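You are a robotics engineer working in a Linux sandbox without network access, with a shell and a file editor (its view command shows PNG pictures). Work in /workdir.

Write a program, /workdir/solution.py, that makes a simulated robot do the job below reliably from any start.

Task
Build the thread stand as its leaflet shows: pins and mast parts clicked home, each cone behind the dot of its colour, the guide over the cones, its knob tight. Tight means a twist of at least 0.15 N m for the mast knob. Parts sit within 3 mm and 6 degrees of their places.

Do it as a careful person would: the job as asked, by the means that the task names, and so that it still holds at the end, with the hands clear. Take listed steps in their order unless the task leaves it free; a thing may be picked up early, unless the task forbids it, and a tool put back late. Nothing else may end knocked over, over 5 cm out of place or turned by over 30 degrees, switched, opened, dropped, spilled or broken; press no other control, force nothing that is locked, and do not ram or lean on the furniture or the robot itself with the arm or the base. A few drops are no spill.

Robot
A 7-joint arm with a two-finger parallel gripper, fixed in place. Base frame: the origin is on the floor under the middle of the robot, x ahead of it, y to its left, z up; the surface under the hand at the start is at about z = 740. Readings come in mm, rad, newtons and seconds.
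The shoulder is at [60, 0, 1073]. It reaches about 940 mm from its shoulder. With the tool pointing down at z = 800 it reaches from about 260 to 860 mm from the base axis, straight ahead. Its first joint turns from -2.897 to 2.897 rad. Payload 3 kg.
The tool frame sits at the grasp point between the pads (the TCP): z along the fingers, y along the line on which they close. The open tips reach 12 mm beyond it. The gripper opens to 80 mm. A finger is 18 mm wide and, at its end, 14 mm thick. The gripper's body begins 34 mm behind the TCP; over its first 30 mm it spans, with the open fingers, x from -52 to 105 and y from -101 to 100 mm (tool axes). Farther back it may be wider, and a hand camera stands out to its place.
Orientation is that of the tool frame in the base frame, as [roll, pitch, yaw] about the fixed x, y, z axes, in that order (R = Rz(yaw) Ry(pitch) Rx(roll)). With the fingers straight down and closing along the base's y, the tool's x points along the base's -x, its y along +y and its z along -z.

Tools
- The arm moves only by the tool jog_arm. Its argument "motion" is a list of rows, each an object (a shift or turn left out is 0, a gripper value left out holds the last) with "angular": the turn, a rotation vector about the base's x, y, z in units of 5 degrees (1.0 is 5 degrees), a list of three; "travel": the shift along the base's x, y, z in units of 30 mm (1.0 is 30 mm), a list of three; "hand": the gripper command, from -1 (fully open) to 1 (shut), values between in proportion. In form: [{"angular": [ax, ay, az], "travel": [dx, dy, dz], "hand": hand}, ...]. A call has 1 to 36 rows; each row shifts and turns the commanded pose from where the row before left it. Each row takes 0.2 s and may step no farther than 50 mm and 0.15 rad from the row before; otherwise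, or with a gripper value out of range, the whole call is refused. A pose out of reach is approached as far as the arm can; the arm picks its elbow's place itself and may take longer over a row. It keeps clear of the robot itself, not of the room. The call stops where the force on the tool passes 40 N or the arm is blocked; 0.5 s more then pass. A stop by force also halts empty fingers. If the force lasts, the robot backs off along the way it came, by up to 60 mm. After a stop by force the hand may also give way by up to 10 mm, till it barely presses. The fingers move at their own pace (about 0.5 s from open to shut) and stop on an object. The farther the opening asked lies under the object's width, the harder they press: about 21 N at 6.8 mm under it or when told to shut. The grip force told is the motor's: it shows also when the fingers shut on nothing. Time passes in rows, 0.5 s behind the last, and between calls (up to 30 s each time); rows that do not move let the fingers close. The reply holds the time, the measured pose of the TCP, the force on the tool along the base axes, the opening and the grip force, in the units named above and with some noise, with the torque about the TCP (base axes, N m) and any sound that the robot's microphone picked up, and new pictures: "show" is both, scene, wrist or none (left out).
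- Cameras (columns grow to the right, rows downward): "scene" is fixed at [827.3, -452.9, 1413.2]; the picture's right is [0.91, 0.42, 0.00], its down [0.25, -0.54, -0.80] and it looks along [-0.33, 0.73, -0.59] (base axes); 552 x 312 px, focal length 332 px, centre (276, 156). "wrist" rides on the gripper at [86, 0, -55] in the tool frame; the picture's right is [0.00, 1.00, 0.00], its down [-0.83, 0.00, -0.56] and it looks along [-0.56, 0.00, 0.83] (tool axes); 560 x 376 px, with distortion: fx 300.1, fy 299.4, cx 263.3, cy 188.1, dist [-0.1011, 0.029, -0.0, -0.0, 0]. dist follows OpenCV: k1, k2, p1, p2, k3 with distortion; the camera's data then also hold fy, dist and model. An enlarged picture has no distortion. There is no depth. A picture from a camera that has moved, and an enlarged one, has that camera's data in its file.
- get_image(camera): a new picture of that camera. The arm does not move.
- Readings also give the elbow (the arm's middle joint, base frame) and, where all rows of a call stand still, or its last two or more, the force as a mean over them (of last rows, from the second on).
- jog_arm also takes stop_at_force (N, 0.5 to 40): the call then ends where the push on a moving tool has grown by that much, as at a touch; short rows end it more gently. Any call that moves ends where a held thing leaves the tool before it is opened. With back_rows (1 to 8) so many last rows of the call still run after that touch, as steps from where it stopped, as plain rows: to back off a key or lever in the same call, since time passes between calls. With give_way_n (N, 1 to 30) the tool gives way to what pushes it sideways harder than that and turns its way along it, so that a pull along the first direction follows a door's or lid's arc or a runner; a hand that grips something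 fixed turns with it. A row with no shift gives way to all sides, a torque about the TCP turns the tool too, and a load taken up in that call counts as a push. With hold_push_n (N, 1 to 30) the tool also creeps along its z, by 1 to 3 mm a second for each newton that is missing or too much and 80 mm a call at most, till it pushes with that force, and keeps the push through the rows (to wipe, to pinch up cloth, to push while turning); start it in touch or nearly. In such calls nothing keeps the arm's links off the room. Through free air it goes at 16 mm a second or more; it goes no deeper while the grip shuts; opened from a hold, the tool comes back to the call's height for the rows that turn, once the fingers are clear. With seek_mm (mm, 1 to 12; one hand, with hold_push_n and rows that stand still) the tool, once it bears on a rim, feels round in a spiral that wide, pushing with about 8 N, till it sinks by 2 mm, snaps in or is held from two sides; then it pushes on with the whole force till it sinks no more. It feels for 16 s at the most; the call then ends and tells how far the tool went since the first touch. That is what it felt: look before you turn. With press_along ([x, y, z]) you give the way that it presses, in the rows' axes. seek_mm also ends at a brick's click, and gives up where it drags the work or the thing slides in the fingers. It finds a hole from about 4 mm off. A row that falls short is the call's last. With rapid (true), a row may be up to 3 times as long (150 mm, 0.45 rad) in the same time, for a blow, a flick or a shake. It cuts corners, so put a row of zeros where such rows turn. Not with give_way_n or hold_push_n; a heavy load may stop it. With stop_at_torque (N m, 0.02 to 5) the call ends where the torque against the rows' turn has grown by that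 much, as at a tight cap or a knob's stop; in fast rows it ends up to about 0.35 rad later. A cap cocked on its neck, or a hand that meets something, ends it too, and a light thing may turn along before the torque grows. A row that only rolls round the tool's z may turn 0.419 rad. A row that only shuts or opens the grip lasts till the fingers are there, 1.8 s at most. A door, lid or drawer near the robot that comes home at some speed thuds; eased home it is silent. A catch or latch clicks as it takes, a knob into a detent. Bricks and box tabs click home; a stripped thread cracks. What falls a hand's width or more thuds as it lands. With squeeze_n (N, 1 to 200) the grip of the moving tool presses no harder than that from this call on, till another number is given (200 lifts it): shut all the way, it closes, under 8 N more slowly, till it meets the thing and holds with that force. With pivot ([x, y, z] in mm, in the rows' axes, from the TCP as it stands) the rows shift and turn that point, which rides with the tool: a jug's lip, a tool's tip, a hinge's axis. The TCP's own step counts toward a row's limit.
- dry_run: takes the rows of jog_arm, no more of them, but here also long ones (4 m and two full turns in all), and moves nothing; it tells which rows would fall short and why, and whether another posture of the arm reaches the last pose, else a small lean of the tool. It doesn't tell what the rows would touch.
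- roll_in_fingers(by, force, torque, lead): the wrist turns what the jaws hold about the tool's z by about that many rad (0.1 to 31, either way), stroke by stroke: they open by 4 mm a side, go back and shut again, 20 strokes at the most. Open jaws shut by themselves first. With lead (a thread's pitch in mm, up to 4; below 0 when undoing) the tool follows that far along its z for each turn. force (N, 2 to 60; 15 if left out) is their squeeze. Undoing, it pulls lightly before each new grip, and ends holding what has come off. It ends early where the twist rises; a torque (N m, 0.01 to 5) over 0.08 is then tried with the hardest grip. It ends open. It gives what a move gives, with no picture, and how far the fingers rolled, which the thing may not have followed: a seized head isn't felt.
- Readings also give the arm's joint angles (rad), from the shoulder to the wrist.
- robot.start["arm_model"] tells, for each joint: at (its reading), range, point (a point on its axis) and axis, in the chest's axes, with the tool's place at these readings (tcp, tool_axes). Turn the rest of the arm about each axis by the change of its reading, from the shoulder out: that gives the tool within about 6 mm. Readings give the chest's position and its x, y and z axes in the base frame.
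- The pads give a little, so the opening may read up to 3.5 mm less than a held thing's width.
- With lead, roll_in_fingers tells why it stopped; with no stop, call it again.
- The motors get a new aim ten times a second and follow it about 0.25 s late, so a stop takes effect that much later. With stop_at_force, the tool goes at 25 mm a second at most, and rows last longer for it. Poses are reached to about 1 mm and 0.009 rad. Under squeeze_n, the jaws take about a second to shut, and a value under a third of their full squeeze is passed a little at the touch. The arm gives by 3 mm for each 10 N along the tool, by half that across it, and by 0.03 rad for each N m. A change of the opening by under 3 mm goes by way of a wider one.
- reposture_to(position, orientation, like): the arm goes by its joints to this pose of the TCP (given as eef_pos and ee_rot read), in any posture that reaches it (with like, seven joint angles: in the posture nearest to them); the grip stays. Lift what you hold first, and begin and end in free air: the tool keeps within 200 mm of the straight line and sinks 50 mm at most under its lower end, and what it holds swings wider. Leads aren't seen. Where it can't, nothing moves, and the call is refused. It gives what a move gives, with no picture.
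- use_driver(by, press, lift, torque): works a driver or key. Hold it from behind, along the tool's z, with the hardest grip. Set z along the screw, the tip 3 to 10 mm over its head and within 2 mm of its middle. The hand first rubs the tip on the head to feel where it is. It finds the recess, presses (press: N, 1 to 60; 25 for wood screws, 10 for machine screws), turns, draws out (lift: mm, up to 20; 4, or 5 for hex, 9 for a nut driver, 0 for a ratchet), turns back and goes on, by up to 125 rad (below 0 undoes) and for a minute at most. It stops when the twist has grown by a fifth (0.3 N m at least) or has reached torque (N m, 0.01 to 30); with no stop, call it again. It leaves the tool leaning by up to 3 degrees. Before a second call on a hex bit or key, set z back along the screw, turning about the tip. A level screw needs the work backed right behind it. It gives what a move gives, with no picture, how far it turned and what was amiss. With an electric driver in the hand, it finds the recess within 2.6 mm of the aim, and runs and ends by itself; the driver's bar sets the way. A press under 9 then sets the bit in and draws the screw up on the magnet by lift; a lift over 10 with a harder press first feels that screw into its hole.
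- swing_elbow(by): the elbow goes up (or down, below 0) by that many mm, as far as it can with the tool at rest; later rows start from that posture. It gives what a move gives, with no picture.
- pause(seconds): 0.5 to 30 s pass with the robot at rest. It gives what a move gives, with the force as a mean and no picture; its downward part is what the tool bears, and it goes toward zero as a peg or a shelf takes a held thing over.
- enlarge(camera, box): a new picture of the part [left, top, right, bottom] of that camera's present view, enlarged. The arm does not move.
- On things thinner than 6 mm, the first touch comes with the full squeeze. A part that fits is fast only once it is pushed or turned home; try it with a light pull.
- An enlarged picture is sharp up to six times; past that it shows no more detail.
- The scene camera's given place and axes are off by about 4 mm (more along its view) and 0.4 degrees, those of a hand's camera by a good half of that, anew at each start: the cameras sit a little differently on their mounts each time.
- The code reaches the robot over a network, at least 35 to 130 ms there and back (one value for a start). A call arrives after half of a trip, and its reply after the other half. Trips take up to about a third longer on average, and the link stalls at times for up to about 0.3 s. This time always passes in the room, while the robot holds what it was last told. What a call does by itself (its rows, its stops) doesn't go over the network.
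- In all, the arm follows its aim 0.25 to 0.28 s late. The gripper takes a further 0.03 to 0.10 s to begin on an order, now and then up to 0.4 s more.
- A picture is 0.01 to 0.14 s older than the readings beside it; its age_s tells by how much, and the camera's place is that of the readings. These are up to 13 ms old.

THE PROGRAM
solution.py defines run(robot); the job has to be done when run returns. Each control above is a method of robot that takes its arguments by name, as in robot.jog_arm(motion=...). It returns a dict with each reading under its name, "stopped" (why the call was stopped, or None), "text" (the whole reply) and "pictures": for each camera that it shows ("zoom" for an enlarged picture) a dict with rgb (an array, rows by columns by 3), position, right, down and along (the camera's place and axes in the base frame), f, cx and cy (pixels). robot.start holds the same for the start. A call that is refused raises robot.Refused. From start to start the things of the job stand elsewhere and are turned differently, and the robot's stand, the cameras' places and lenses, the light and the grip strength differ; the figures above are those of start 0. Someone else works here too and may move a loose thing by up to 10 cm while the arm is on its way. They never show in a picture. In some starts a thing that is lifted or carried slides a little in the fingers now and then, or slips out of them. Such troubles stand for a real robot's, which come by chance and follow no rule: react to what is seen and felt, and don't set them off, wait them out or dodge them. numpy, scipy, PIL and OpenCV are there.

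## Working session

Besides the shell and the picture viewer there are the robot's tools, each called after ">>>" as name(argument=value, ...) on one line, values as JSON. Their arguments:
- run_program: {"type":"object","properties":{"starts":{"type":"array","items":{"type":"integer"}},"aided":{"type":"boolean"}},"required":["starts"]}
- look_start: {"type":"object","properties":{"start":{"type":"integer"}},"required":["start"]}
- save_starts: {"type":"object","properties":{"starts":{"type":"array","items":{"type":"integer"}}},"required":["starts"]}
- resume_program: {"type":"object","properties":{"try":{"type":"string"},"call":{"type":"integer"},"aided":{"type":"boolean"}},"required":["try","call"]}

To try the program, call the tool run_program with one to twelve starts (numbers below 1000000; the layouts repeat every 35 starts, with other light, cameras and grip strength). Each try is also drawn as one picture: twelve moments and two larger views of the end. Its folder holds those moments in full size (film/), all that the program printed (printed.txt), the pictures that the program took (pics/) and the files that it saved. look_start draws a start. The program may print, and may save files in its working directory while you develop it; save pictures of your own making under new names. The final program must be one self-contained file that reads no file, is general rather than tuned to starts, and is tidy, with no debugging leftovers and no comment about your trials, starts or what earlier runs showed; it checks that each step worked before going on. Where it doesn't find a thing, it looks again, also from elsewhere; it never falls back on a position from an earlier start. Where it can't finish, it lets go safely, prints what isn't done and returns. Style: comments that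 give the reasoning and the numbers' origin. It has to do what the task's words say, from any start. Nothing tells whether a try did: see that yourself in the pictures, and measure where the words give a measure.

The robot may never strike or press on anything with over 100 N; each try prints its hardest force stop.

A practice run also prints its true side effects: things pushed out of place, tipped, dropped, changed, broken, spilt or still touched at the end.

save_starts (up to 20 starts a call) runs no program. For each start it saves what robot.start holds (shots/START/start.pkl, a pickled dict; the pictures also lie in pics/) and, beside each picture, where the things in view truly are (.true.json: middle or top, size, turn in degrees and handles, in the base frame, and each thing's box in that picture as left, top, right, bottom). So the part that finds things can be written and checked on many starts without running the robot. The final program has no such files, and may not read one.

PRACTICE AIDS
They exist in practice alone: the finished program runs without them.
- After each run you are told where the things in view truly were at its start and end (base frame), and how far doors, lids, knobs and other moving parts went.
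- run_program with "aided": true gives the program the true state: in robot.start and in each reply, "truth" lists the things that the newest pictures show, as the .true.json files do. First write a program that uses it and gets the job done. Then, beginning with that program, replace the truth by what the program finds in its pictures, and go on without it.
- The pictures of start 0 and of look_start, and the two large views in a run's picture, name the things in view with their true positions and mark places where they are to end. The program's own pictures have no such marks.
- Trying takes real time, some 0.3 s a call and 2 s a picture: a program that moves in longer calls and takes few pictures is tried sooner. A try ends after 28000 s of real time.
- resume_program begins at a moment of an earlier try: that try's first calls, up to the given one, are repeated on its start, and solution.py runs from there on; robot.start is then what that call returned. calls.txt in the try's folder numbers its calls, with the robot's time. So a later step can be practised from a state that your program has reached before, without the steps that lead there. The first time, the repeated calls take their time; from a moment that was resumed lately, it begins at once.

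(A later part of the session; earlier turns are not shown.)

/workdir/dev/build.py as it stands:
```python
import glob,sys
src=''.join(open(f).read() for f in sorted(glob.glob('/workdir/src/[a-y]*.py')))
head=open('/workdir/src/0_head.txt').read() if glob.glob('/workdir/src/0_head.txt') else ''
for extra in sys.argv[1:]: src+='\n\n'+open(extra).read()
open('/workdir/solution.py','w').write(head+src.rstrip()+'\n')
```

>>> run_program(starts=[21,22,25,27,29,30,31,33], aided=true)

```text
start 21: the program ran to its end; ended at 762 s after 428 calls; force stops 0; side effects: none; picture: runs/031_start21/film.png
truly, at the start (base frame, mm): cone holder middle [607.0, -6.0, 766.0], turned 83.0 degrees; yellow thread cone middle [307.0, 530.0, 786.0], turned -45.0 degrees; spool cap middle [144.0, 577.0, 755.0], turned 125.0 degrees; cone holder middle [807.0, 344.0, 757.0], turned -166.0 degrees; green thread cone middle [303.0, 654.0, 786.0], turned -45.0 degrees; spool cap middle [227.0, 361.0, 753.0], turned 70.0 degrees; cone holder middle [680.0, 112.0, 766.0], turned 93.0 degrees; red thread cone middle [367.0, 590.0, 786.0], turned -45.0 degrees; spool cap middle [369.0, 731.0, 746.0], turned 76.0 degrees; cone holder middle [918.0, 161.0, 757.0], turned 164.0 degrees; blue thread cone middle [244.0, 581.0, 786.0], turned -177.0 degrees; spool cap middle [196.0, 500.0, 755.0], turned 104.0 degrees; thread guide middle [373.0, 237.0, 756.0], turned 148.0 degrees; spool pin middle [684.0, 292.0, 810.0], turned -45.0 degrees; spool pin middle [719.0, 257.0, 810.0], turned -45.0 degrees; spool pin middle [754.0, 221.0, 810.0], turned -45.0 degrees
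truly, at the end (base frame, mm): cone holder middle [607.0, -6.0, 766.0], turned 83.0 degrees; yellow thread cone middle [307.0, 530.0, 786.0], turned -45.0 degrees; spool cap middle [144.0, 577.0, 755.0], turned 125.0 degrees; cone holder middle [807.0, 344.0, 757.0], turned -166.0 degrees; green thread cone middle [303.0, 654.0, 786.0], turned -45.0 degrees; spool cap middle [227.0, 361.0, 752.0], turned 69.0 degrees; cone holder middle [680.0, 112.0, 766.0], turned 93.0 degrees; red thread cone middle [367.0, 590.0, 786.0], turned -45.0 degrees; spool cap middle [369.0, 731.0, 746.0], turned 76.0 degrees; cone holder middle [918.0, 161.0, 757.0], turned 164.0 degrees; blue thread cone middle [244.0, 581.0, 786.0], turned -177.0 degrees; spool cap middle [196.0, 500.0, 755.0], turned 104.0 degrees; thread guide middle [373.0, 237.0, 756.0], turned 148.0 degrees; spool pin middle [419.0, 451.0, 816.0], turned -24.0 degrees; spool pin middle [192.0, 450.0, 753.0], turned -135.0 degrees; spool pin middle [466.0, 404.0, 816.0], turned -24.0 degrees
taken where it is
pin: it can't be taken where it is
CRASH Traceback (most recent call last):
  File "solution.py", line 2450, in run
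    try: _run(_Robot(robot))
         ~~~~^^^^^^^^^^^^^^^
  File "solution.py", line 2306, in run
    job.build()
    ~~~~~~~~~^^
  File "solution.py", line 2444, in _b
    for k in ONLY: self.fit(self.steps[k])
                   ~~~~~~~~^^^^^^^^^^^^^^^
  File "solution.py", line 2410, in _f
                                                                                                                                                                                   ~~~~^^^^^^^^^^^
  File "solution.py", line 2140, in fit
    if not self.persist(step.part, attempt, 14):
           ~~~~~~~~~~~~^^^^^^^^^^^^^^^^^^^^^^^^
  File "solution.py", line 2099, in persist
    if attempt():
       ~~~~~~~^^
  File "solution.py", line 2122, in attempt
    self.fetch(thing, seat, grasp)
    ~~~~~~~~~~^^^^^^^^^^^^^^^^^^^^
  File "solution.py", line 1812, in fetch
    grasp = self.aim(thing, seat, grasp)
  File "solution.py", line 1794, in aim
    bench.go_see(carry(thing.T, thing.shape.core), 270, 64, [thing.middle - arm.camera(backed(grasp.T)).eye])
    ~~~~~~~~~~~~^^^^^^^^^^^^^^^^^^^^^^^^^^^^^^^^^^^^^^^^^^^^^^^^^^^^^^^^^^^^^^^^^^^^^^^^^^^^^^^^^^^^^^^^^^^^^
  File "solution.py", line 1508, in go_see
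    return self.travel(T, opening)
           ~~~~~~~~~~~^^^^^^^^^^^^
  File "solution.py", line 1486, in travel
    self.arm.move(*way, opening=opening, step=step if len(way) == 1 else 45.0)
    ~~~~~~~~~~~~~^^^^^^^^^^^^^^^^^^^^^^^^^^^^^^^^^^^^^^^^^^^^^^^^^^^^^^^^^^^^^
  File "solution.py", line 680, in move
    stopped = self.follow(poses, **options)
  File "solution.py", line 671, in follow
    if self.jog(rows[first:first + 36], **options)["stopped"]:
       ~~~~~~~~^^^^^^^^^^^^^^^^^^^^^^^^^^^^^^^^^^^
  File "solution.py", line 2437, in _j
    return _jog(self,rows,**k)
  File "solution.py", line 652, in jog
    return self.note(self.robot.jog_arm(motion=rows, **options))
                     ~~~~~~~~~~~~~~~~~~^^^^^^^^^^^^^^^^^^^^^^^^
  File "solution.py", line 2399, in g
    if _time.process_time()>CPU_LIMIT: raise RuntimeError('dev cpu limit')
                                       ^^^^^^^^^^^^^^^^^^^^^^^^^^^^^^^^^^^
RuntimeError: dev cpu limit

start 22: the program ran to its end; ended at 652 s after 350 calls; force stops 0; side effects: none; picture: runs/031_start22/film.png
truly, at the start (base frame, mm): cone holder middle [772.0, -58.0, 764.0], turned 128.0 degrees; yellow thread cone middle [387.0, 455.0, 786.0], turned 80.0 degrees; spool cap middle [537.0, 499.0, 751.0], turned 154.0 degrees; cone holder middle [697.0, 76.0, 766.0], turned 134.0 degrees; green thread cone middle [374.0, 583.0, 786.0], turned -45.0 degrees; spool cap middle [545.0, 649.0, 746.0], turned 106.0 degrees; cone holder middle [823.0, -7.0, 764.0], turned 27.0 degrees; red thread cone middle [438.0, 520.0, 786.0], turned -45.0 degrees; spool cap middle [269.0, 333.0, 755.0], turned 163.0 degrees; cone holder middle [671.0, 152.0, 766.0], turned -53.0 degrees; blue thread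 cone middle [314.0, 523.0, 786.0], turned -45.0 degrees; spool cap middle [238.0, 610.0, 746.0], turned 138.0 degrees; thread guide middle [468.0, 217.0, 756.0], turned -45.0 degrees; spool pin middle [754.0, 221.0, 810.0], turned -45.0 degrees; spool pin middle [790.0, 186.0, 810.0], turned -45.0 degrees; spool pin middle [825.0, 151.0, 810.0], turned -45.0 degrees
truly, at the end (base frame, mm): cone holder middle [773.0, -58.0, 764.0], turned 128.0 degrees; yellow thread cone middle [387.0, 455.0, 786.0], turned 80.0 degrees; cone holder middle [697.0, 76.0, 766.0], turned 134.0 degrees; green thread cone middle [374.0, 583.0, 786.0], turned -45.0 degrees; cone holder middle [823.0, -7.0, 764.0], turned 26.0 degrees; red thread cone middle [438.0, 520.0, 786.0], turned -45.0 degrees; spool cap middle [269.0, 333.0, 755.0], turned 163.0 degrees; cone holder middle [671.0, 152.0, 766.0], turned -53.0 degrees; blue thread cone middle [314.0, 523.0, 786.0], turned -45.0 degrees; spool cap middle [238.0, 610.0, 746.0], turned 138.0 degrees; thread guide middle [467.0, 217.0, 756.0], turned -46.0 degrees; spool pin middle [490.0, 380.0, 816.0], turned -18.0 degrees; spool pin middle [741.0, 8.0, 810.0], turned -114.0 degrees; spool pin middle [861.0, 115.0, 810.0], turned -45.0 degrees; black mast middle [737.0, 147.0, 819.0], turned -45.0 degrees; mast extension middle [786.0, 98.0, 806.0], turned -45.0 degrees
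pin: the held thing left the tool
pin: it is not where it was
pin: stopped in row 7: the held thing left the tool; the commanded pos
CRASH Traceback (most recent call last):
  File "solution.py", line 2450, in run
    try: _run(_Robot(robot))
         ~~~~^^^^^^^^^^^^^^^
  File "solution.py", line 2306, in run
    job.build()
    ~~~~~~~~~^^
  File "solution.py", line 2444, in _b
    for k in ONLY: self.fit(self.steps[k])
                   ~~~~~~~~^^^^^^^^^^^^^^^
  File "solution.py", line 2410, in _f
                                                                                                                                                                                   ~~~~^^^^^^^^^^^
  File "solution.py", line 2140, in fit
    if not self.persist(step.part, attempt, 14):
           ~~~~~~~~~~~~^^^^^^^^^^^^^^^^^^^^^^^^
  File "solution.py", line 2099, in persist
    if attempt():
       ~~~~~~~^^
  File "solution.py", line 2122, in attempt
    self.fetch(thing, seat, grasp)
    ~~~~~~~~~~^^^^^^^^^^^^^^^^^^^^
  File "solution.py", line 1814, in fetch
    bench.travel(backed(T, 32), grasp.opening, step=12)
    ~~~~~~~~~~~~^^^^^^^^^^^^^^^^^^^^^^^^^^^^^^^^^^^^^^^
  File "solution.py", line 1486, in travel
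    self.arm.move(*way, opening=opening, step=step if len(way) == 1 else 45.0)
    ~~~~~~~~~~~~~^^^^^^^^^^^^^^^^^^^^^^^^^^^^^^^^^^^^^^^^^^^^^^^^^^^^^^^^^^^^^
  File "solution.py", line 680, in move
    stopped = self.follow(poses, **options)
  File "solution.py", line 671, in follow
    if self.jog(rows[first:first + 36], **options)["stopped"]:
       ~~~~~~~~^^^^^^^^^^^^^^^^^^^^^^^^^^^^^^^^^^^
  File "solution.py", line 2437, in _j
    return _jog(self,rows,**k)
  File "solution.py", line 652, in jog
    return self.note(self.robot.jog_arm(motion=rows, **options))
                     ~~~~~~~~~~~~~~~~~~^^^^^^^^^^^^^^^^^^^^^^^^
  File "solution.py", line 2399, in g
    if _time.process_time()>CPU_LIMIT: raise RuntimeError('dev cpu limit')
                                       ^^^^^^^^^^^^^^^^^^^^^^^^^^^^^^^^^^^
RuntimeError: dev cpu limit

start 25: the program ran to its end; ended at 567 s after 307 calls; force stops 0; side effects: none; picture: runs/031_start25/film.png
truly, at the start (base frame, mm): cone holder middle [747.0, 339.0, 757.0], turned -36.0 degrees; yellow thread cone middle [236.0, 530.0, 786.0], turned -45.0 degrees; spool cap middle [88.0, 571.0, 755.0], turned -86.0 degrees; cone holder middle [771.0, 137.0, 762.0], turned 110.0 degrees; green thread cone middle [233.0, 677.0, 786.0], turned 87.0 degrees; spool cap middle [208.0, 458.0, 755.0], turned 126.0 degrees; cone holder middle [658.0, 57.0, 766.0], turned 153.0 degrees; red thread cone middle [296.0, 590.0, 786.0], turned -45.0 degrees; spool cap middle [170.0, 391.0, 755.0], turned -125.0 degrees; cone holder middle [614.0, -7.0, 763.0], turned 11.0 degrees; blue thread cone middle [192.0, 596.0, 786.0], turned 92.0 degrees; spool cap middle [194.0, 735.0, 751.0], turned 149.0 degrees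; thread guide middle [326.0, 288.0, 756.0], turned -45.0 degrees; spool pin middle [613.0, 292.0, 810.0], turned -45.0 degrees; spool pin middle [648.0, 257.0, 810.0], turned -45.0 degrees; spool pin middle [684.0, 221.0, 810.0], turned -45.0 degrees
truly, at the end (base frame, mm): cone holder middle [747.0, 339.0, 757.0], turned -36.0 degrees; yellow thread cone middle [236.0, 530.0, 786.0], turned -45.0 degrees; spool cap middle [88.0, 571.0, 755.0], turned -86.0 degrees; cone holder middle [771.0, 137.0, 762.0], turned 110.0 degrees; green thread cone middle [233.0, 677.0, 786.0], turned 87.0 degrees; spool cap middle [208.0, 458.0, 755.0], turned 126.0 degrees; cone holder middle [658.0, 57.0, 766.0], turned 152.0 degrees; red thread cone middle [296.0, 590.0, 786.0], turned -45.0 degrees; spool cap middle [170.0, 391.0, 755.0], turned -125.0 degrees; cone holder middle [614.0, -7.0, 763.0], turned 11.0 degrees; blue thread cone middle [192.0, 596.0, 786.0], turned 92.0 degrees; thread guide middle [326.0, 288.0, 756.0], turned -45.0 degrees; spool pin middle [349.0, 451.0, 816.0], turned -16.0 degrees; spool pin middle [513.0, 246.0, 753.0], turned -81.0 degrees; spool pin middle [395.0, 404.0, 816.0], turned -17.0 degrees; spool pin middle [442.0, 357.0, 816.0], turned -16.0 degrees
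sed it
pin: it is not where it was
CRASH Traceback (most recent call last):
  File "solution.py", line 2450, in run
    try: _run(_Robot(robot))
         ~~~~^^^^^^^^^^^^^^^
  File "solution.py", line 2306, in run
    job.build()
    ~~~~~~~~~^^
  File "solution.py", line 2444, in _b
    for k in ONLY: self.fit(self.steps[k])
                   ~~~~~~~~^^^^^^^^^^^^^^^
  File "solution.py", line 2410, in _f
                                                                                                                                                                                   ~~~~^^^^^^^^^^^
  File "solution.py", line 2140, in fit
    if not self.persist(step.part, attempt, 14):
           ~~~~~~~~~~~~^^^^^^^^^^^^^^^^^^^^^^^^
  File "solution.py", line 2099, in persist
    if attempt():
       ~~~~~~~^^
  File "solution.py", line 2120, in attempt
    thing, seat, grasp = self.choose(step)
                         ~~~~~~~~~~~^^^^^^
  File "solution.py", line 1784, in choose
    bench.inspect(thing)
    ~~~~~~~~~~~~~^^^^^^^
  File "solution.py", line 1542, in inspect
    self.go_see(carry(thing.T, thing.shape.core), 270, 64, [thing.middle - view.eye for view in views])
    ~~~~~~~~~~~^^^^^^^^^^^^^^^^^^^^^^^^^^^^^^^^^^^^^^^^^^^^^^^^^^^^^^^^^^^^^^^^^^^^^^^^^^^^^^^^^^^^^^^^
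  File "solution.py", line 1508, in go_see
    return self.travel(T, opening)
           ~~~~~~~~~~~^^^^^^^^^^^^
  File "solution.py", line 1486, in travel
    self.arm.move(*way, opening=opening, step=step if len(way) == 1 else 45.0)
    ~~~~~~~~~~~~~^^^^^^^^^^^^^^^^^^^^^^^^^^^^^^^^^^^^^^^^^^^^^^^^^^^^^^^^^^^^^
  File "solution.py", line 680, in move
    stopped = self.follow(poses, **options)
  File "solution.py", line 671, in follow
    if self.jog(rows[first:first + 36], **options)["stopped"]:
       ~~~~~~~~^^^^^^^^^^^^^^^^^^^^^^^^^^^^^^^^^^^
  File "solution.py", line 2437, in _j
    return _jog(self,rows,**k)
  File "solution.py", line 652, in jog
    return self.note(self.robot.jog_arm(motion=rows, **options))
                     ~~~~~~~~~~~~~~~~~~^^^^^^^^^^^^^^^^^^^^^^^^
  File "solution.py", line 2399, in g
    if _time.process_time()>CPU_LIMIT: raise RuntimeError('dev cpu limit')
                                       ^^^^^^^^^^^^^^^^^^^^^^^^^^^^^^^^^^^
RuntimeError: dev cpu limit

start 27: the program ran to its end; ended at 528 s after 155 calls; force stops 0; side effects: cone pin is still touched; picture: runs/031_start27/film.png
truly, at the start (base frame, mm): cone holder middle [704.0, -430.0, 757.0], turned -112.0 degrees; yellow thread cone middle [492.0, 58.0, 786.0], turned -90.0 degrees; spool cap middle [642.0, 11.0, 746.0], turned -6.0 degrees; cone holder middle [464.0, -417.0, 766.0], turned 2.0 degrees; green thread cone middle [577.0, 148.0, 786.0], turned -90.0 degrees; spool cap middle [302.0, -218.0, 746.0], turned 27.0 degrees; cone holder middle [463.0, -533.0, 766.0], turned 37.0 degrees; red thread cone middle [577.0, 58.0, 786.0], turned -90.0 degrees; spool cap middle [627.0, -50.0, 753.0], turned 89.0 degrees; cone holder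 middle [307.0, -559.0, 763.0], turned 103.0 degrees; blue thread cone middle [492.0, 148.0, 786.0], turned -90.0 degrees; spool cap middle [540.0, 227.0, 753.0], turned 24.0 degrees; thread guide middle [385.0, -177.0, 756.0], turned -90.0 degrees; spool pin middle [590.0, -377.0, 810.0], turned -90.0 degrees; spool pin middle [590.0, -427.0, 810.0], turned -90.0 degrees; spool pin middle [590.0, -477.0, 810.0], turned -90.0 degrees
truly, at the end (base frame, mm): cone holder middle [704.0, -430.0, 757.0], turned -112.0 degrees; yellow thread cone middle [331.0, 106.0, 768.0], turned 163.0 degrees; spool cap middle [642.0, 11.0, 746.0], turned -6.0 degrees; cone holder middle [464.0, -417.0, 766.0], turned 2.0 degrees; green thread cone middle [577.0, 148.0, 786.0], turned -90.0 degrees; spool cap middle [302.0, -218.0, 746.0], turned 27.0 degrees; cone holder middle [463.0, -533.0, 766.0], turned 37.0 degrees; red thread cone middle [577.0, 58.0, 786.0], turned -90.0 degrees; spool cap middle [627.0, -50.0, 753.0], turned 89.0 degrees; cone holder middle [307.0, -559.0, 763.0], turned 103.0 degrees; blue thread cone middle [492.0, 148.0, 786.0], turned -91.0 degrees; thread guide middle [384.0, -177.0, 756.0], turned -90.0 degrees; spool pin middle [504.0, -27.0, 1024.0], turned 59.0 degrees; spool pin middle [590.0, -427.0, 810.0], turned -90.0 degrees; spool pin middle [590.0, -477.0, 810.0], turned -90.0 degrees; spool pin middle [590.0, -527.0, 810.0], turned -90.0 degrees
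pin: it met its seat too early
pin: it didn't click
pin: there is no place to put it down
pin: there is no place to put it down
pin: there is no place to put it down
pin: there is no place to put it down
pin: there is no place to put it down
pin: there is no place to put it down
pin: there is no place to put it down
pin: there is no place to put it down
pin: there is no place to put it down
pin: there is no place to put it down
CRASH Traceback (most recent call last):
  File "solution.py", line 2450, in run
    try: _run(_Robot(robot))
         ~~~~^^^^^^^^^^^^^^^
  File "solution.py", line 2306, in run
    job.build()
    ~~~~~~~~~^^
  File "solution.py", line 2444, in _b
    for k in ONLY: self.fit(self.steps[k])
                   ~~~~~~~~^^^^^^^^^^^^^^^
  File "solution.py", line 2410, in _f
                                                                                                                                                                                   ~~~~^^^^^^^^^^^
  File "solution.py", line 2140, in fit
    if not self.persist(step.part, attempt, 14):
           ~~~~~~~~~~~~^^^^^^^^^^^^^^^^^^^^^^^^
  File "solution.py", line 2098, in persist
    self.recover(part)
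    ~~~~~~~~~~~~^^^^^^
  File "solution.py", line 2076, in recover
    arm.rest()
    ~~~~~~~~^^
  File "solution.py", line 657, in rest
    self.note(self.robot.pause(seconds=0.5))
              ~~~~~~~~~~~~~~~~^^^^^^^^^^^^^
  File "solution.py", line 2399, in g
    if _time.process_time()>CPU_LIMIT: raise RuntimeError('dev cpu limit')
                                       ^^^^^^^^^^^^^^^^^^^^^^^^^^^^^^^^^^^
RuntimeError: dev cpu limit

start 29: the program ran to its end; ended at 815 s after 408 calls; force stops 0; side effects: cone pin is still touched; picture: runs/031_start29/film.png
truly, at the start (base frame, mm): cone holder middle [727.0, 1.0, 766.0], turned 152.0 degrees; yellow thread cone middle [272.0, 424.0, 786.0], turned -45.0 degrees; cone holder middle [438.0, 8.0, 765.0], turned -73.0 degrees; green thread cone middle [282.0, 559.0, 786.0], turned -82.0 degrees; spool cap middle [484.0, 402.0, 753.0], turned 69.0 degrees; cone holder middle [581.0, -144.0, 763.0], turned 15.0 degrees; red thread cone middle [332.0, 484.0, 786.0], turned -45.0 degrees; spool cap middle [148.0, 442.0, 755.0], turned -169.0 degrees; cone holder middle [810.0, 145.0, 757.0], turned -92.0 degrees; blue thread cone middle [204.0, 509.0, 786.0], turned 52.0 degrees; spool cap middle [200.0, 387.0, 755.0], turned 160.0 degrees; thread guide middle [362.0, 182.0, 756.0], turned -45.0 degrees; spool pin middle [648.0, 186.0, 810.0], turned -45.0 degrees; spool pin middle [684.0, 151.0, 810.0], turned -45.0 degrees; spool pin middle [719.0, 115.0, 810.0], turned -45.0 degrees; spool pin middle [754.0, 80.0, 810.0], turned -45.0 degrees
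truly, at the end (base frame, mm): cone holder middle [727.0, 1.0, 766.0], turned 152.0 degrees; yellow thread cone middle [272.0, 424.0, 786.0], turned -45.0 degrees; cone holder middle [438.0, 7.0, 764.0], turned -73.0 degrees; green thread cone middle [282.0, 559.0, 786.0], turned -82.0 degrees; cone holder middle [581.0, -144.0, 763.0], turned 15.0 degrees; red thread cone middle [332.0, 484.0, 786.0], turned -45.0 degrees; spool cap middle [148.0, 442.0, 755.0], turned -169.0 degrees; cone holder middle [810.0, 152.0, 757.0], turned -88.0 degrees; blue thread cone middle [204.0, 509.0, 786.0], turned 52.0 degrees; spool cap middle [200.0, 387.0, 755.0], turned 160.0 degrees; thread guide middle [362.0, 182.0, 756.0], turned -45.0 degrees; spool pin middle [384.0, 344.0, 816.0], turned 27.0 degrees; spool pin middle [431.0, 298.0, 816.0], turned -42.0 degrees; spool pin middle [477.0, 251.0, 816.0], turned -19.0 degrees; spool pin middle [596.0, 158.0, 933.0], turned 175.0 degrees; black mast middle [635.0, -54.0, 816.0], turned -45.0 degrees
pin: the held thing left the tool
pin: the held thing left the tool
pin: it is not where it was
pin: it is not where it was
pin: there is no place to put it down
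pin: there is no place to put it down
pin: there is no place to put it down
pin: there is no place to put it down
pin: there is no place to put it down
CRASH Traceback (most recent call last):
  File "solution.py", line 2450, in run
    try: _run(_Robot(robot))
         ~~~~^^^^^^^^^^^^^^^
  File "solution.py", line 2306, in run
    job.build()
    ~~~~~~~~~^^
  File "solution.py", line 2444, in _b
    for k in ONLY: self.fit(self.steps[k])
                   ~~~~~~~~^^^^^^^^^^^^^^^
  File "solution.py", line 2410, in _f
                                                                                                                                                                                   ~~~~^^^^^^^^^^^
  File "solution.py", line 2140, in fit
    if not self.persist(step.part, attempt, 14):
           ~~~~~~~~~~~~^^^^^^^^^^^^^^^^^^^^^^^^
  File "solution.py", line 2098, in persist
    self.recover(part)
    ~~~~~~~~~~~~^^^^^^
  File "solution.py", line 2076, in recover
    arm.rest()
    ~~~~~~~~^^
  File "solution.py", line 657, in rest
    self.note(self.robot.pause(seconds=0.5))
              ~~~~~~~~~~~~~~~~^^^^^^^^^^^^^
  File "solution.py", line 2399, in g
    if _time.process_time()>CPU_LIMIT: raise RuntimeError('dev cpu limit')
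                                       ^^^^^^^^^^^^^^^^^^^^^^^^^^^^^^^^^^^
RuntimeError: dev cpu limit

start 30: the program ran to its end; ended at 371 s after 183 calls; force stops 0; side effects: none; picture: runs/031_start30/film.png
truly, at the start (base frame, mm): cone holder middle [733.0, -165.0, 757.0], turned -124.0 degrees; yellow thread cone middle [492.0, 408.0, 786.0], turned -90.0 degrees; spool cap middle [502.0, 354.0, 755.0], turned 85.0 degrees; cone holder middle [495.0, -287.0, 757.0], turned -66.0 degrees; green thread cone middle [577.0, 498.0, 786.0], turned -90.0 degrees; spool cap middle [318.0, 402.0, 753.0], turned 92.0 degrees; cone holder middle [327.0, -8.0, 766.0], turned -146.0 degrees; red thread cone middle [577.0, 408.0, 786.0], turned -90.0 degrees; spool cap middle [506.0, 591.0, 746.0], turned -44.0 degrees; cone holder middle [447.0, -126.0, 766.0], turned -119.0 degrees; blue thread cone middle [508.0, 487.0, 786.0], turned 148.0 degrees; spool cap middle [728.0, 434.0, 746.0], turned -70.0 degrees; thread guide middle [382.0, 157.0, 756.0], turned -104.0 degrees; spool pin middle [590.0, -27.0, 810.0], turned -90.0 degrees; spool pin middle [590.0, -77.0, 810.0], turned -90.0 degrees; spool pin middle [590.0, -127.0, 810.0], turned -90.0 degrees
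truly, at the end (base frame, mm): cone holder middle [733.0, -165.0, 757.0], turned -124.0 degrees; yellow thread cone middle [492.0, 408.0, 786.0], turned -90.0 degrees; spool cap middle [502.0, 354.0, 755.0], turned 85.0 degrees; cone holder middle [495.0, -287.0, 757.0], turned -66.0 degrees; green thread cone middle [577.0, 498.0, 786.0], turned -90.0 degrees; spool cap middle [318.0, 402.0, 753.0], turned 92.0 degrees; cone holder middle [327.0, -8.0, 766.0], turned -146.0 degrees; red thread cone middle [577.0, 408.0, 786.0], turned -90.0 degrees; spool cap middle [506.0, 591.0, 746.0], turned -44.0 degrees; cone holder middle [447.0, -126.0, 766.0], turned -119.0 degrees; blue thread cone middle [508.0, 487.0, 786.0], turned 148.0 degrees; spool cap middle [728.0, 434.0, 746.0], turned -70.0 degrees; thread guide middle [382.0, 157.0, 756.0], turned -104.0 degrees; spool pin middle [515.0, 272.0, 816.0], turned -50.0 degrees; spool pin middle [566.0, 55.0, 777.0], turned -179.0 degrees; spool pin middle [590.0, -127.0, 810.0], turned -90.0 degrees
: it is not where it was
pin: it is not where it was
CRASH Traceback (most recent call last):
  File "solution.py", line 2450, in run
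    try: _run(_Robot(robot))
         ~~~~^^^^^^^^^^^^^^^
  File "solution.py", line 2306, in run
    job.build()
    ~~~~~~~~~^^
  File "solution.py", line 2444, in _b
    for k in ONLY: self.fit(self.steps[k])
                   ~~~~~~~~^^^^^^^^^^^^^^^
  File "solution.py", line 2410, in _f
                                                                                                                                                                                   ~~~~^^^^^^^^^^^
  File "solution.py", line 2140, in fit
    if not self.persist(step.part, attempt, 14):
           ~~~~~~~~~~~~^^^^^^^^^^^^^^^^^^^^^^^^
  File "solution.py", line 2099, in persist
    if attempt():
       ~~~~~~~^^
  File "solution.py", line 2122, in attempt
    self.fetch(thing, seat, grasp)
    ~~~~~~~~~~^^^^^^^^^^^^^^^^^^^^
  File "solution.py", line 1812, in fetch
    grasp = self.aim(thing, seat, grasp)
  File "solution.py", line 1794, in aim
    bench.go_see(carry(thing.T, thing.shape.core), 270, 64, [thing.middle - arm.camera(backed(grasp.T)).eye])
    ~~~~~~~~~~~~^^^^^^^^^^^^^^^^^^^^^^^^^^^^^^^^^^^^^^^^^^^^^^^^^^^^^^^^^^^^^^^^^^^^^^^^^^^^^^^^^^^^^^^^^^^^^
  File "solution.py", line 1508, in go_see
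    return self.travel(T, opening)
           ~~~~~~~~~~~^^^^^^^^^^^^
  File "solution.py", line 1486, in travel
    self.arm.move(*way, opening=opening, step=step if len(way) == 1 else 45.0)
    ~~~~~~~~~~~~~^^^^^^^^^^^^^^^^^^^^^^^^^^^^^^^^^^^^^^^^^^^^^^^^^^^^^^^^^^^^^
  File "solution.py", line 680, in move
    stopped = self.follow(poses, **options)
  File "solution.py", line 671, in follow
    if self.jog(rows[first:first + 36], **options)["stopped"]:
       ~~~~~~~~^^^^^^^^^^^^^^^^^^^^^^^^^^^^^^^^^^^
  File "solution.py", line 2437, in _j
    return _jog(self,rows,**k)
  File "solution.py", line 652, in jog
    return self.note(self.robot.jog_arm(motion=rows, **options))
                     ~~~~~~~~~~~~~~~~~~^^^^^^^^^^^^^^^^^^^^^^^^
  File "solution.py", line 2399, in g
    if _time.process_time()>CPU_LIMIT: raise RuntimeError('dev cpu limit')
                                       ^^^^^^^^^^^^^^^^^^^^^^^^^^^^^^^^^^^
RuntimeError: dev cpu limit

start 31: the program ran to its end; ended at 259 s after 144 calls; force stops 0; side effects: none; picture: runs/031_start31/film.png
truly, at the start (base frame, mm): cone holder middle [652.0, 75.0, 766.0], turned 108.0 degrees; yellow thread cone middle [272.0, 495.0, 786.0], turned -45.0 degrees; spool cap middle [66.0, 521.0, 755.0], turned -60.0 degrees; cone holder middle [684.0, 288.0, 763.0], turned 45.0 degrees; green thread cone middle [268.0, 619.0, 786.0], turned -45.0 degrees; spool cap middle [370.0, 717.0, 746.0], turned -58.0 degrees; cone holder middle [483.0, 125.0, 766.0], turned -18.0 degrees; red thread cone middle [325.0, 545.0, 786.0], turned -32.0 degrees; spool cap middle [199.0, 317.0, 752.0], turned 168.0 degrees; cone holder middle [588.0, 140.0, 766.0], turned -97.0 degrees; blue thread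 cone middle [199.0, 577.0, 786.0], turned 110.0 degrees; spool cap middle [268.0, 212.0, 746.0], turned 176.0 degrees; thread guide middle [362.0, 253.0, 756.0], turned -45.0 degrees; spool pin middle [648.0, 257.0, 810.0], turned -45.0 degrees; spool pin middle [684.0, 221.0, 810.0], turned -45.0 degrees; spool pin middle [719.0, 186.0, 810.0], turned -45.0 degrees
truly, at the end (base frame, mm): cone holder middle [652.0, 75.0, 766.0], turned 108.0 degrees; yellow thread cone middle [272.0, 495.0, 786.0], turned -45.0 degrees; spool cap middle [66.0, 521.0, 755.0], turned -60.0 degrees; cone holder middle [690.0, 292.0, 762.0], turned 48.0 degrees; green thread cone middle [268.0, 619.0, 786.0], turned -45.0 degrees; spool cap middle [370.0, 717.0, 746.0], turned -58.0 degrees; cone holder middle [483.0, 125.0, 766.0], turned -18.0 degrees; red thread cone middle [325.0, 545.0, 786.0], turned -32.0 degrees; spool cap middle [199.0, 317.0, 752.0], turned 168.0 degrees; cone holder middle [588.0, 140.0, 766.0], turned -97.0 degrees; blue thread cone middle [199.0, 577.0, 786.0], turned 110.0 degrees; spool cap middle [268.0, 212.0, 746.0], turned 176.0 degrees; thread guide middle [362.0, 253.0, 756.0], turned -45.0 degrees; spool pin middle [384.0, 415.0, 816.0], turned -15.0 degrees; spool pin middle [657.0, 307.0, 753.0], turned -177.0 degrees; spool pin middle [719.0, 186.0, 810.0], turned -45.0 degrees
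pin: the held thing left the tool
CRASH Traceback (most recent call last):
  File "solution.py", line 2450, in run
    try: _run(_Robot(robot))
         ~~~~^^^^^^^^^^^^^^^
  File "solution.py", line 2306, in run
    job.build()
    ~~~~~~~~~^^
  File "solution.py", line 2444, in _b
    for k in ONLY: self.fit(self.steps[k])
                   ~~~~~~~~^^^^^^^^^^^^^^^
  File "solution.py", line 2410, in _f
                                                                                                                                                                                   ~~~~^^^^^^^^^^^
  File "solution.py", line 2140, in fit
    if not self.persist(step.part, attempt, 14):
           ~~~~~~~~~~~~^^^^^^^^^^^^^^^^^^^^^^^^
  File "solution.py", line 2098, in persist
    self.recover(part)
    ~~~~~~~~~~~~^^^^^^
  File "solution.py", line 2089, in recover
    bench.hunt(part)
    ~~~~~~~~~~^^^^^^
  File "solution.py", line 1697, in hunt
    self.inspect(thing)
    ~~~~~~~~~~~~^^^^^^^
  File "solution.py", line 1542, in inspect
    self.go_see(carry(thing.T, thing.shape.core), 270, 64, [thing.middle - view.eye for view in views])
    ~~~~~~~~~~~^^^^^^^^^^^^^^^^^^^^^^^^^^^^^^^^^^^^^^^^^^^^^^^^^^^^^^^^^^^^^^^^^^^^^^^^^^^^^^^^^^^^^^^^
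  File "solution.py", line 1508, in go_see
    return self.travel(T, opening)
           ~~~~~~~~~~~^^^^^^^^^^^^
  File "solution.py", line 1486, in travel
    self.arm.move(*way, opening=opening, step=step if len(way) == 1 else 45.0)
    ~~~~~~~~~~~~~^^^^^^^^^^^^^^^^^^^^^^^^^^^^^^^^^^^^^^^^^^^^^^^^^^^^^^^^^^^^^
  File "solution.py", line 680, in move
    stopped = self.follow(poses, **options)
  File "solution.py", line 671, in follow
    if self.jog(rows[first:first + 36], **options)["stopped"]:
       ~~~~~~~~^^^^^^^^^^^^^^^^^^^^^^^^^^^^^^^^^^^
  File "solution.py", line 2437, in _j
    return _jog(self,rows,**k)
  File "solution.py", line 652, in jog
    return self.note(self.robot.jog_arm(motion=rows, **options))
                     ~~~~~~~~~~~~~~~~~~^^^^^^^^^^^^^^^^^^^^^^^^
  File "solution.py", line 2399, in g
    if _time.process_time()>CPU_LIMIT: raise RuntimeError('dev cpu limit')
                                       ^^^^^^^^^^^^^^^^^^^^^^^^^^^^^^^^^^^
RuntimeError: dev cpu limit

start 33: the program ran to its end; ended at 780 s after 431 calls; force stops 0; side effects: none; picture: runs/031_start33/film.png
truly, at the start (base frame, mm): cone holder middle [818.0, 258.0, 757.0], turned 92.0 degrees; yellow thread cone middle [271.0, 495.0, 786.0], turned -45.0 degrees; cone holder middle [496.0, 165.0, 766.0], turned 136.0 degrees; green thread cone middle [276.0, 610.0, 786.0], turned -14.0 degrees; spool cap middle [162.0, 421.0, 755.0], turned 3.0 degrees; cone holder middle [655.0, 9.0, 766.0], turned 53.0 degrees; red thread cone middle [333.0, 538.0, 786.0], turned -148.0 degrees; spool cap middle [105.0, 495.0, 755.0], turned 70.0 degrees; cone holder middle [592.0, 139.0, 766.0], turned -141.0 degrees; blue thread cone middle [208.0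, 559.0, 786.0], turned -45.0 degrees; spool cap middle [69.0, 624.0, 746.0], turned -26.0 degrees; thread guide middle [362.0, 253.0, 756.0], turned -45.0 degrees; spool pin middle [648.0, 257.0, 810.0], turned -45.0 degrees; spool pin middle [684.0, 221.0, 810.0], turned -45.0 degrees; spool pin middle [719.0, 186.0, 810.0], turned -45.0 degrees; spool pin middle [754.0, 151.0, 810.0], turned -45.0 degrees
truly, at the end (base frame, mm): cone holder middle [818.0, 258.0, 757.0], turned 92.0 degrees; yellow thread cone middle [271.0, 495.0, 786.0], turned -45.0 degrees; spool cap middle [59.0, 438.0, 746.0], turned -121.0 degrees; cone holder middle [496.0, 165.0, 766.0], turned 136.0 degrees; spool cap middle [162.0, 421.0, 755.0], turned 3.0 degrees; cone holder middle [655.0, 9.0, 766.0], turned 53.0 degrees; red thread cone middle [333.0, 538.0, 786.0], turned -148.0 degrees; spool cap middle [105.0, 495.0, 755.0], turned 70.0 degrees; cone holder middle [592.0, 139.0, 766.0], turned -141.0 degrees; blue thread cone middle [208.0, 559.0, 786.0], turned -45.0 degrees; spool cap middle [69.0, 624.0, 746.0], turned -26.0 degrees; thread guide middle [362.0, 253.0, 756.0], turned -45.0 degrees; spool pin middle [384.0, 415.0, 816.0], turned -14.0 degrees; spool pin middle [430.0, 369.0, 816.0], turned 97.0 degrees; spool pin middle [477.0, 322.0, 816.0], turned -22.0 degrees; spool pin middle [525.0, 275.0, 816.0], turned -35.0 degrees
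ol
pin: it is not where it was
black mast: the held thing left the tool
CRASH Traceback (most recent call last):
  File "solution.py", line 2450, in run
    try: _run(_Robot(robot))
         ~~~~^^^^^^^^^^^^^^^
  File "solution.py", line 2306, in run
    job.build()
    ~~~~~~~~~^^
  File "solution.py", line 2444, in _b
    for k in ONLY: self.fit(self.steps[k])
                   ~~~~~~~~^^^^^^^^^^^^^^^
  File "solution.py", line 2410, in _f
                                                                                                                                                                                   ~~~~^^^^^^^^^^^
  File "solution.py", line 2140, in fit
    if not self.persist(step.part, attempt, 14):
           ~~~~~~~~~~~~^^^^^^^^^^^^^^^^^^^^^^^^
  File "solution.py", line 2098, in persist
    self.recover(part)
    ~~~~~~~~~~~~^^^^^^
  File "solution.py", line 2089, in recover
    bench.hunt(part)
    ~~~~~~~~~~^^^^^^
  File "solution.py", line 1697, in hunt
    self.inspect(thing)
    ~~~~~~~~~~~~^^^^^^^
  File "solution.py", line 1542, in inspect
    self.go_see(carry(thing.T, thing.shape.core), 270, 64, [thing.middle - view.eye for view in views])
    ~~~~~~~~~~~^^^^^^^^^^^^^^^^^^^^^^^^^^^^^^^^^^^^^^^^^^^^^^^^^^^^^^^^^^^^^^^^^^^^^^^^^^^^^^^^^^^^^^^^
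  File "solution.py", line 1508, in go_see
    return self.travel(T, opening)
           ~~~~~~~~~~~^^^^^^^^^^^^
  File "solution.py", line 1486, in travel
    self.arm.move(*way, opening=opening, step=step if len(way) == 1 else 45.0)
    ~~~~~~~~~~~~~^^^^^^^^^^^^^^^^^^^^^^^^^^^^^^^^^^^^^^^^^^^^^^^^^^^^^^^^^^^^^
  File "solution.py", line 680, in move
    stopped = self.follow(poses, **options)
  File "solution.py", line 671, in follow
    if self.jog(rows[first:first + 36], **options)["stopped"]:
       ~~~~~~~~^^^^^^^^^^^^^^^^^^^^^^^^^^^^^^^^^^^
  File "solution.py", line 2437, in _j
    return _jog(self,rows,**k)
  File "solution.py", line 652, in jog
    return self.note(self.robot.jog_arm(motion=rows, **options))
                     ~~~~~~~~~~~~~~~~~~^^^^^^^^^^^^^^^^^^^^^^^^
  File "solution.py", line 2399, in g
    if _time.process_time()>CPU_LIMIT: raise RuntimeError('dev cpu limit')
                                       ^^^^^^^^^^^^^^^^^^^^^^^^^^^^^^^^^^^
RuntimeError: dev cpu limit
```

```bash
cd /workdir; python3 dev/build.py; for s in 27; do grep -vE "discover [0-4] " runs/031_start$s/trace.txt | sed 's/the commanded pose.*one//' | cut -c1-170 | awk '!/NONE/ || n++<6' | sed '/CRASH/,$d' | head -48; done
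```

```text
== 0 pin None cpu 61 ['219', '187']
  [40 47s] plan 5 pin 0  PLATE roll 111 tilt 0 side -0 pitch 0 open 23 2.0s
  [43 83s] locate 6 PIN 1 q0.74 [201.1  71.5 -22. ] d [ 0.7 -0.3 -0. ] tilt 0.0 TRUE [ 0.2  1.1 -0.3] 0 -90.0 y78
  [43 83s] plan 7 pin 0.0  PLATE roll -96 tilt 0 side 0 pitch 0 open 23 1.9s
  [46 89s] locate 8 PIN 1 q0.68 [200.7  71.3 -22. ] d [-0.2  0.4  0. ] tilt 0.0 TRUE [ 0.4  0.7 -0.3] 0 -90.0 y-41
  [46 89s] locate 9 PIN 2 q0.69 [201.   71.1 -22. ] d [-0.2 -0.3  0. ] tilt 0.0 TRUE [ 0.6  1.  -0.3] 0 -90.0 y-14
  [46 89s] plan 10 pin 0.0  PLATE roll -109 tilt 0 side -0 pitch 0 open 23 1.1s
  [58 102s] held 11 q76/77 foot [ -0.3   0.2 102.5] d [-0.1  0.3 -0. ] turn 0.2 w8.2 TRUE [ 0.9 -0.2 -0.1] 0 -90.0 y-36
  [64 108s] held 12 q31/52 foot [ -0.3  -0.6 113.5] d [ 0.1 -0.7 11. ] turn 0.0 w7.3 TRUE [-5.8  1.  11.2] 17 -28.0 y61
  [64 108s] target 13 PLATE [-0.1 -0.3  0. ] q0.67
  [65 108s] ! jog_arm stopped in row 2: the force on the tool changed by as much as was asked; the commanded pose now lies on the row's line, as far along as the tool got
pin: it met its seat too early
  [71 114s] held 14 q14/66 foot [-28.    0.2 127.1] d [-27.7   0.7   3.1] turn 15.6 w7.3 TRUE [ 5.7  1.2 -4.9] 17 -28.0 y108
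  [71 114s] target 15 PLATE [-0.1  0.1  0. ] q0.68
  [77 120s] held 16 q57/57 foot [-27.9   0.7 126.9] d [ 0.1  0.5 -0.2] turn 0.1 w7.3 TRUE [ 5.   0.7 -4.5] 1 -30.0 y59
  [77 120s] target 17 PLATE [ 0.2  0.1 -0. ] q0.71
  [87 131s] press 4 {}  foot [-98.5  -3.2  -3.3] F [-0.4 -0.1  3.8] 
  [88 131s] ! jog_arm stopped in row 24: the held thing left the tool;   at [519.  -87.6 892.7] F [ 0.2 -0.9  0.7] w 0.0 
  [88 136s] press 8 {'rows': 36, 'seek_mm': 4}  foot [-96.2  -1.9  -7.8] F [ 0.2 -0.9  0.7] stopped in row 24: the held thing left the tool; 
  [89 139s] press 14 {}  foot [-96.5  -1.8 -60.6] F [ 0.4 -1.1  0. ] 
pin: it didn't click
  [101 154s] discover 18 pin True 1/1 [(-163, -18, -3, 112)] [52, 42, 41, 39] 309s
  [104 187s] locate 19 PIN 1 q0.65 [-99.1  -3.2  26.6] d [ 3.7 -7.7  6.2] tilt 115.4 TRUE [ 1.1 -5.3  3. ] 112 65.0 y103
  [107 192s] locate 20 PIN 1 q0.59 [-92.3  -3.7  26.7] d [-0.5 -6.8  0.2] tilt 112.5 TRUE [ 0.8  0.  -0. ] 112 65.0 y102
  [107 192s] locate 21 PIN 2 q0.60 [-92.4  -3.   25.2] d [ 0.7  0.2 -1.5] tilt 112.4 TRUE [ 0.2 -0.2  1.4] 112 65.0 y102
  [107 192s] locate 22 PIN 2 q0.61 [-92.9  -3.1  25. ] d [-0.1  0.5 -0.2] tilt 112.5 TRUE [ 0.3 -0.6  1.7] 112 65.0 y102
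  [107 192s] plan 23 pin 0  None roll 103 tilt 9 side 4 pitch 105 open 23 3.6s
  [107 192s] plan 24 pin 0.0  PLATE roll 43 tilt 0 side 0 pitch 0 open 23 1.6s
  [107 192s] plan 25 pin 0  BOARD NONE 14.8s
  [107 192s] plan 26 pin 0.0  PLATE roll 51 tilt 0 side 0 pitch 0 open 23 1.3s
  [107 192s] plan 27 pin 0  BOARD NONE 13.8s
  [107 192s] plan 28 pin 0.0  PLATE roll 33 tilt 0 side -0 pitch 0 open 23 1.4s
  [107 192s] plan 29 pin 0  BOARD NONE 15.1s
  [107 192s] plan 30 pin 0.0  BOARD roll 49 tilt 0 side 0 pitch -90 open 23 1.2s
  [107 192s] plan 31 pin 0  BOARD NONE 15.2s
  [107 192s] plan 32 pin 0.0  BOARD roll -82 tilt 30 side 0 pitch 60 open 23 1.9s
  [107 192s] plan 33 pin 0  BOARD NONE 12.6s
  [107 192s] plan 34 pin 0.0  BOARD roll 134 tilt 10 side -0 pitch -80 open 23 3.5s
  [107 192s] plan 35 pin 0  BOARD roll 104 tilt 29 side 18 pitch 90 open 23 2.1s
  [110 224s] locate 36 PIN 1 q0.56 [-92.5  -3.7  27.4] d [-0.6 -0.5  2.4] tilt 112.9 TRUE [ 0.9  0.  -0.3] 112 65.0 y102
  [110 224s] plan 37 pin 0.0  BOARD roll 104 tilt 25 side 10 pitch 90 open 23 2.8s
  [113 230s] locate 38 PIN 1 q0.57 [-89.   -3.1  22.3] d [ 0.6 -3.5 -5.1] tilt 110.2 TRUE [-0.4  2.3  2.1] 112 65.0 y101
  [113 230s] locate 39 PIN 2 q0.53 [-90.6  -3.1  23.5] d [-0.   1.6  1.2] tilt 111.2 TRUE [-0.3  1.1  1.9] 112 65.0 y101
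  [113 230s] plan 40 pin 0.0  BOARD roll 104 tilt 27 side 16 pitch 90 open 23 4.2s
  [116 234s] locate 41 PIN 1 q0.68 [-92.2  -3.1  24.7] d [-0.   1.6  1.2] tilt 111.3 TRUE [ 0.1 -0.4  0.8] 112 65.0 y102
  [116 234s] locate 42 PIN 2 q0.60 [-92.5  -2.8  25.7] d [0.3 0.3 1. ] tilt 112.3 TRUE [ 0.  -0.3  0.8] 112 65.0 y102
  [116 234s] plan 43 pin 0.0  BOARD roll 104 tilt 25 side 11 pitch 90 open 23 4.6s
  [119 239s] locate 44 PIN 1 q0.59 [-91.6  -4.1  20. ] d [-1.4 -1.  -5.7] tilt 111.3 TRUE [1.  0.2 5.6] 112 65.0 y101
```

```bash
cd /workdir; for s in 21 22 25 29 30 31 33; do echo "#### $s"; sed '/CRASH/,$d' runs/031_start$s/trace.txt | grep -E "^==|^[a-z]|DEV|discover ([5-9]|[0-9][0-9]+) " | sed 's/the commanded pose.*one//' | cut -c1-120 | uniq -c | cut -c6-; done
```

```text
#### 21
 1 == 0 pin None cpu 71 ['222', '171']
 1 == 1 pin None cpu 74 ['222', '171']
 1   [102 147s] DEV DROP row 2 of 7 [171.   50.8 150.7]
 1 pin: the held thing left the tool
 1   [114 166s] discover 23 pin True 1/1 [(172, -22, -16, 89)] [77, 77, 38, 36] 372s
 1 pin: it is not where it was
 1   [132 223s] discover 26 pin True 1/1 [(172, -22, -15, 91)] [73, 71, 71, 53] 271s
 1 == 2 pin None cpu 269 ['222', '174']
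 1 == 3 pin None cpu 273 ['222', '174']
 1 pin: the fingers missed it
 6 pin: it can't be taken where it is
#### 22
 1 == 0 pin None cpu 66 ['221', '221']
 1 == 1 pin None cpu 70 ['222', '222']
 1   [96 143s] DEV DROP row 2 of 7 [172.1  54.5 146.6]
 1 pin: the held thing left the tool
 1   [108 159s] discover 23 pin True 1/1 [(175, 115, -20, 83)] [84, 84, 74, 73] 374s
 1 pin: it is not where it was
 1   [187 346s] discover 65 pin True 1/1 [(76, -121, -19, 90)] [71, 71, 65, 42] 299s
 1 == 2 pin None cpu 302 ['224', '224']
 1 pin: stopped in row 7: the held thing left the tool; 
 1   [283 504s] discover 99 pin True 1/1 [(67, 5, 4, 90)] [79, 79, 79, 79] 324s
#### 25
 1 == 0 pin None cpu 67 ['222', '189']
 1 == 1 pin None cpu 71 ['222', '189']
 1   [101 147s] DEV DROP row 2 of 7 [170.2  53.3 146.2]
 1 pin: the held thing left the tool
 1   [113 162s] discover 23 pin True 1/1 [(166, -32, -19, 89)] [69, 69, 68, 30] 300s
 1 == 2 pin None cpu 160 ['222', '191']
 1 == 3 pin None cpu 164 ['222', '191']
 1 pin: the fingers missed it
 1   [234 362s] discover 65 pin True 1/1 [(162, -30, -19, 90)] [66, 61, 59, 55] 282s
 1 pin: the fingers missed it
 1 pin: it is not where it was
 1   [281 474s] discover 88 pin True 0/1 [] [69, 61, 61, 60] 235s
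 1   [306 530s] discover 89 pin True 1/1 [(590, 210, 28, 5)] [72, 71, 71, 65] 409s
#### 29
 1 == 0 pin None cpu 65 ['218', '185']
 1 == 1 pin None cpu 69 ['218', '185']
 1   [98 152s] DEV DROP row 1 of 7 [207.2  65.2 145.8]
 1 pin: the held thing left the tool
 1   [110 168s] discover 23 pin True 1/1 [(145, 72, -18, 90)] [57, 43, 43, 33] 275s
 1 == 2 pin None cpu 150 ['218', '187']
 1 == 3 pin None cpu 154 ['218', '187']
 1   [234 362s] DEV DROP row 1 of 12 [349.7  75.4 181.6]
 1 pin: the held thing left the tool
 1   [246 382s] discover 66 pin True 1/1 [(366, 142, -28, 90)] [60, 60, 59, 28] 149s
 1 pin: it is not where it was
 1   [270 450s] discover 85 pin True 1/1 [(367, 142, -28, 90)] [61, 61, 61, 51] 141s
 1 pin: it is not where it was
 1   [345 603s] discover 121 pin True 1/1 [(173, 23, -18, 90)] [75, 72, 70, 69] 213s
 5 pin: there is no place to put it down
#### 30
 1 == 0 pin None cpu 67 ['218', '158']
 1 == 1 pin None cpu 70 ['218', '159']
 1   [107 155s] DEV DROP row 2 of 7 [166.4  47.4 152. ]
 1 pin: the held thing left the tool
 1   [120 172s] discover 26 pin True 1/1 [(115, 48, 7, 87)] [67, 61, 61, 47] 282s
 1 pin: it is not where it was
 1   [139 226s] discover 29 pin True 1/1 [(78, 50, 19, 101)] [59, 58, 58, 51] 225s
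 1 pin: it is not where it was
 1   [157 279s] discover 32 pin True 0/1 [] [51, 50, 49, 40] 315s
 1   [182 337s] discover 33 pin True 1/1 [(615, 235, 33, 3)] [53, 53, 51, 51] 567s
#### 31
 1 == 0 pin None cpu 70 ['213', '194']
 1 == 1 pin None cpu 73 ['213', '194']
 1   [107 153s] DEV DROP row 1 of 7 [212.4  65.2 147.3]
 1 pin: the held thing left the tool
 1   [119 168s] discover 23 pin True 0/1 [] [65, 27, 27, 25] 354s
 1   [143 223s] discover 24 pin True 1/1 [(-451, -236, -27, 90)] [60, 58, 52, 52] 819s
#### 33
 1 == 0 pin None cpu 65 ['223', '170']
 1 == 1 pin None cpu 69 ['223', '170']
 1   [92 143s] DEV DROP row 2 of 7 [170.7  56.4 144.6]
 1 pin: the held thing left the tool
 1   [104 158s] discover 23 pin True 1/1 [(170, 137, -25, 98)] [92, 91, 90, 47] 357s
 1 pin: it has left the fingers
 1   [192 335s] discover 62 pin True 1/1 [(182, -43, 36, 0)] [62, 62, 33, 30] 284s
 1 == 2 pin None cpu 281 ['223', '173']
 1 == 3 pin None cpu 285 ['223', '173']
 1   [287 481s] DEV DROP row 3 of 12 [353.6  78.3 181.2]
 1 pin: the held thing left the tool
 1   [299 496s] discover 92 pin True 1/1 [(297, 86, -4, 93)] [72, 63, 63, 52] 161s
 1 pin: it is not where it was
 1   [317 549s] discover 95 pin True 1/1 [(294, 86, 0, 91)] [79, 71, 63, 62] 158s
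 1 == 16 black mast None cpu 408 ['223', '174']
 1   [418 728s] DEV DROP row 1 of 6 [202.6  20.9 147.8]
 1 black mast: the held thing left the tool
 1   [430 748s] discover 131 black mast True 1/1 [(133, 22, 7, 91)] [70, 69, 69, 67] 52s
```

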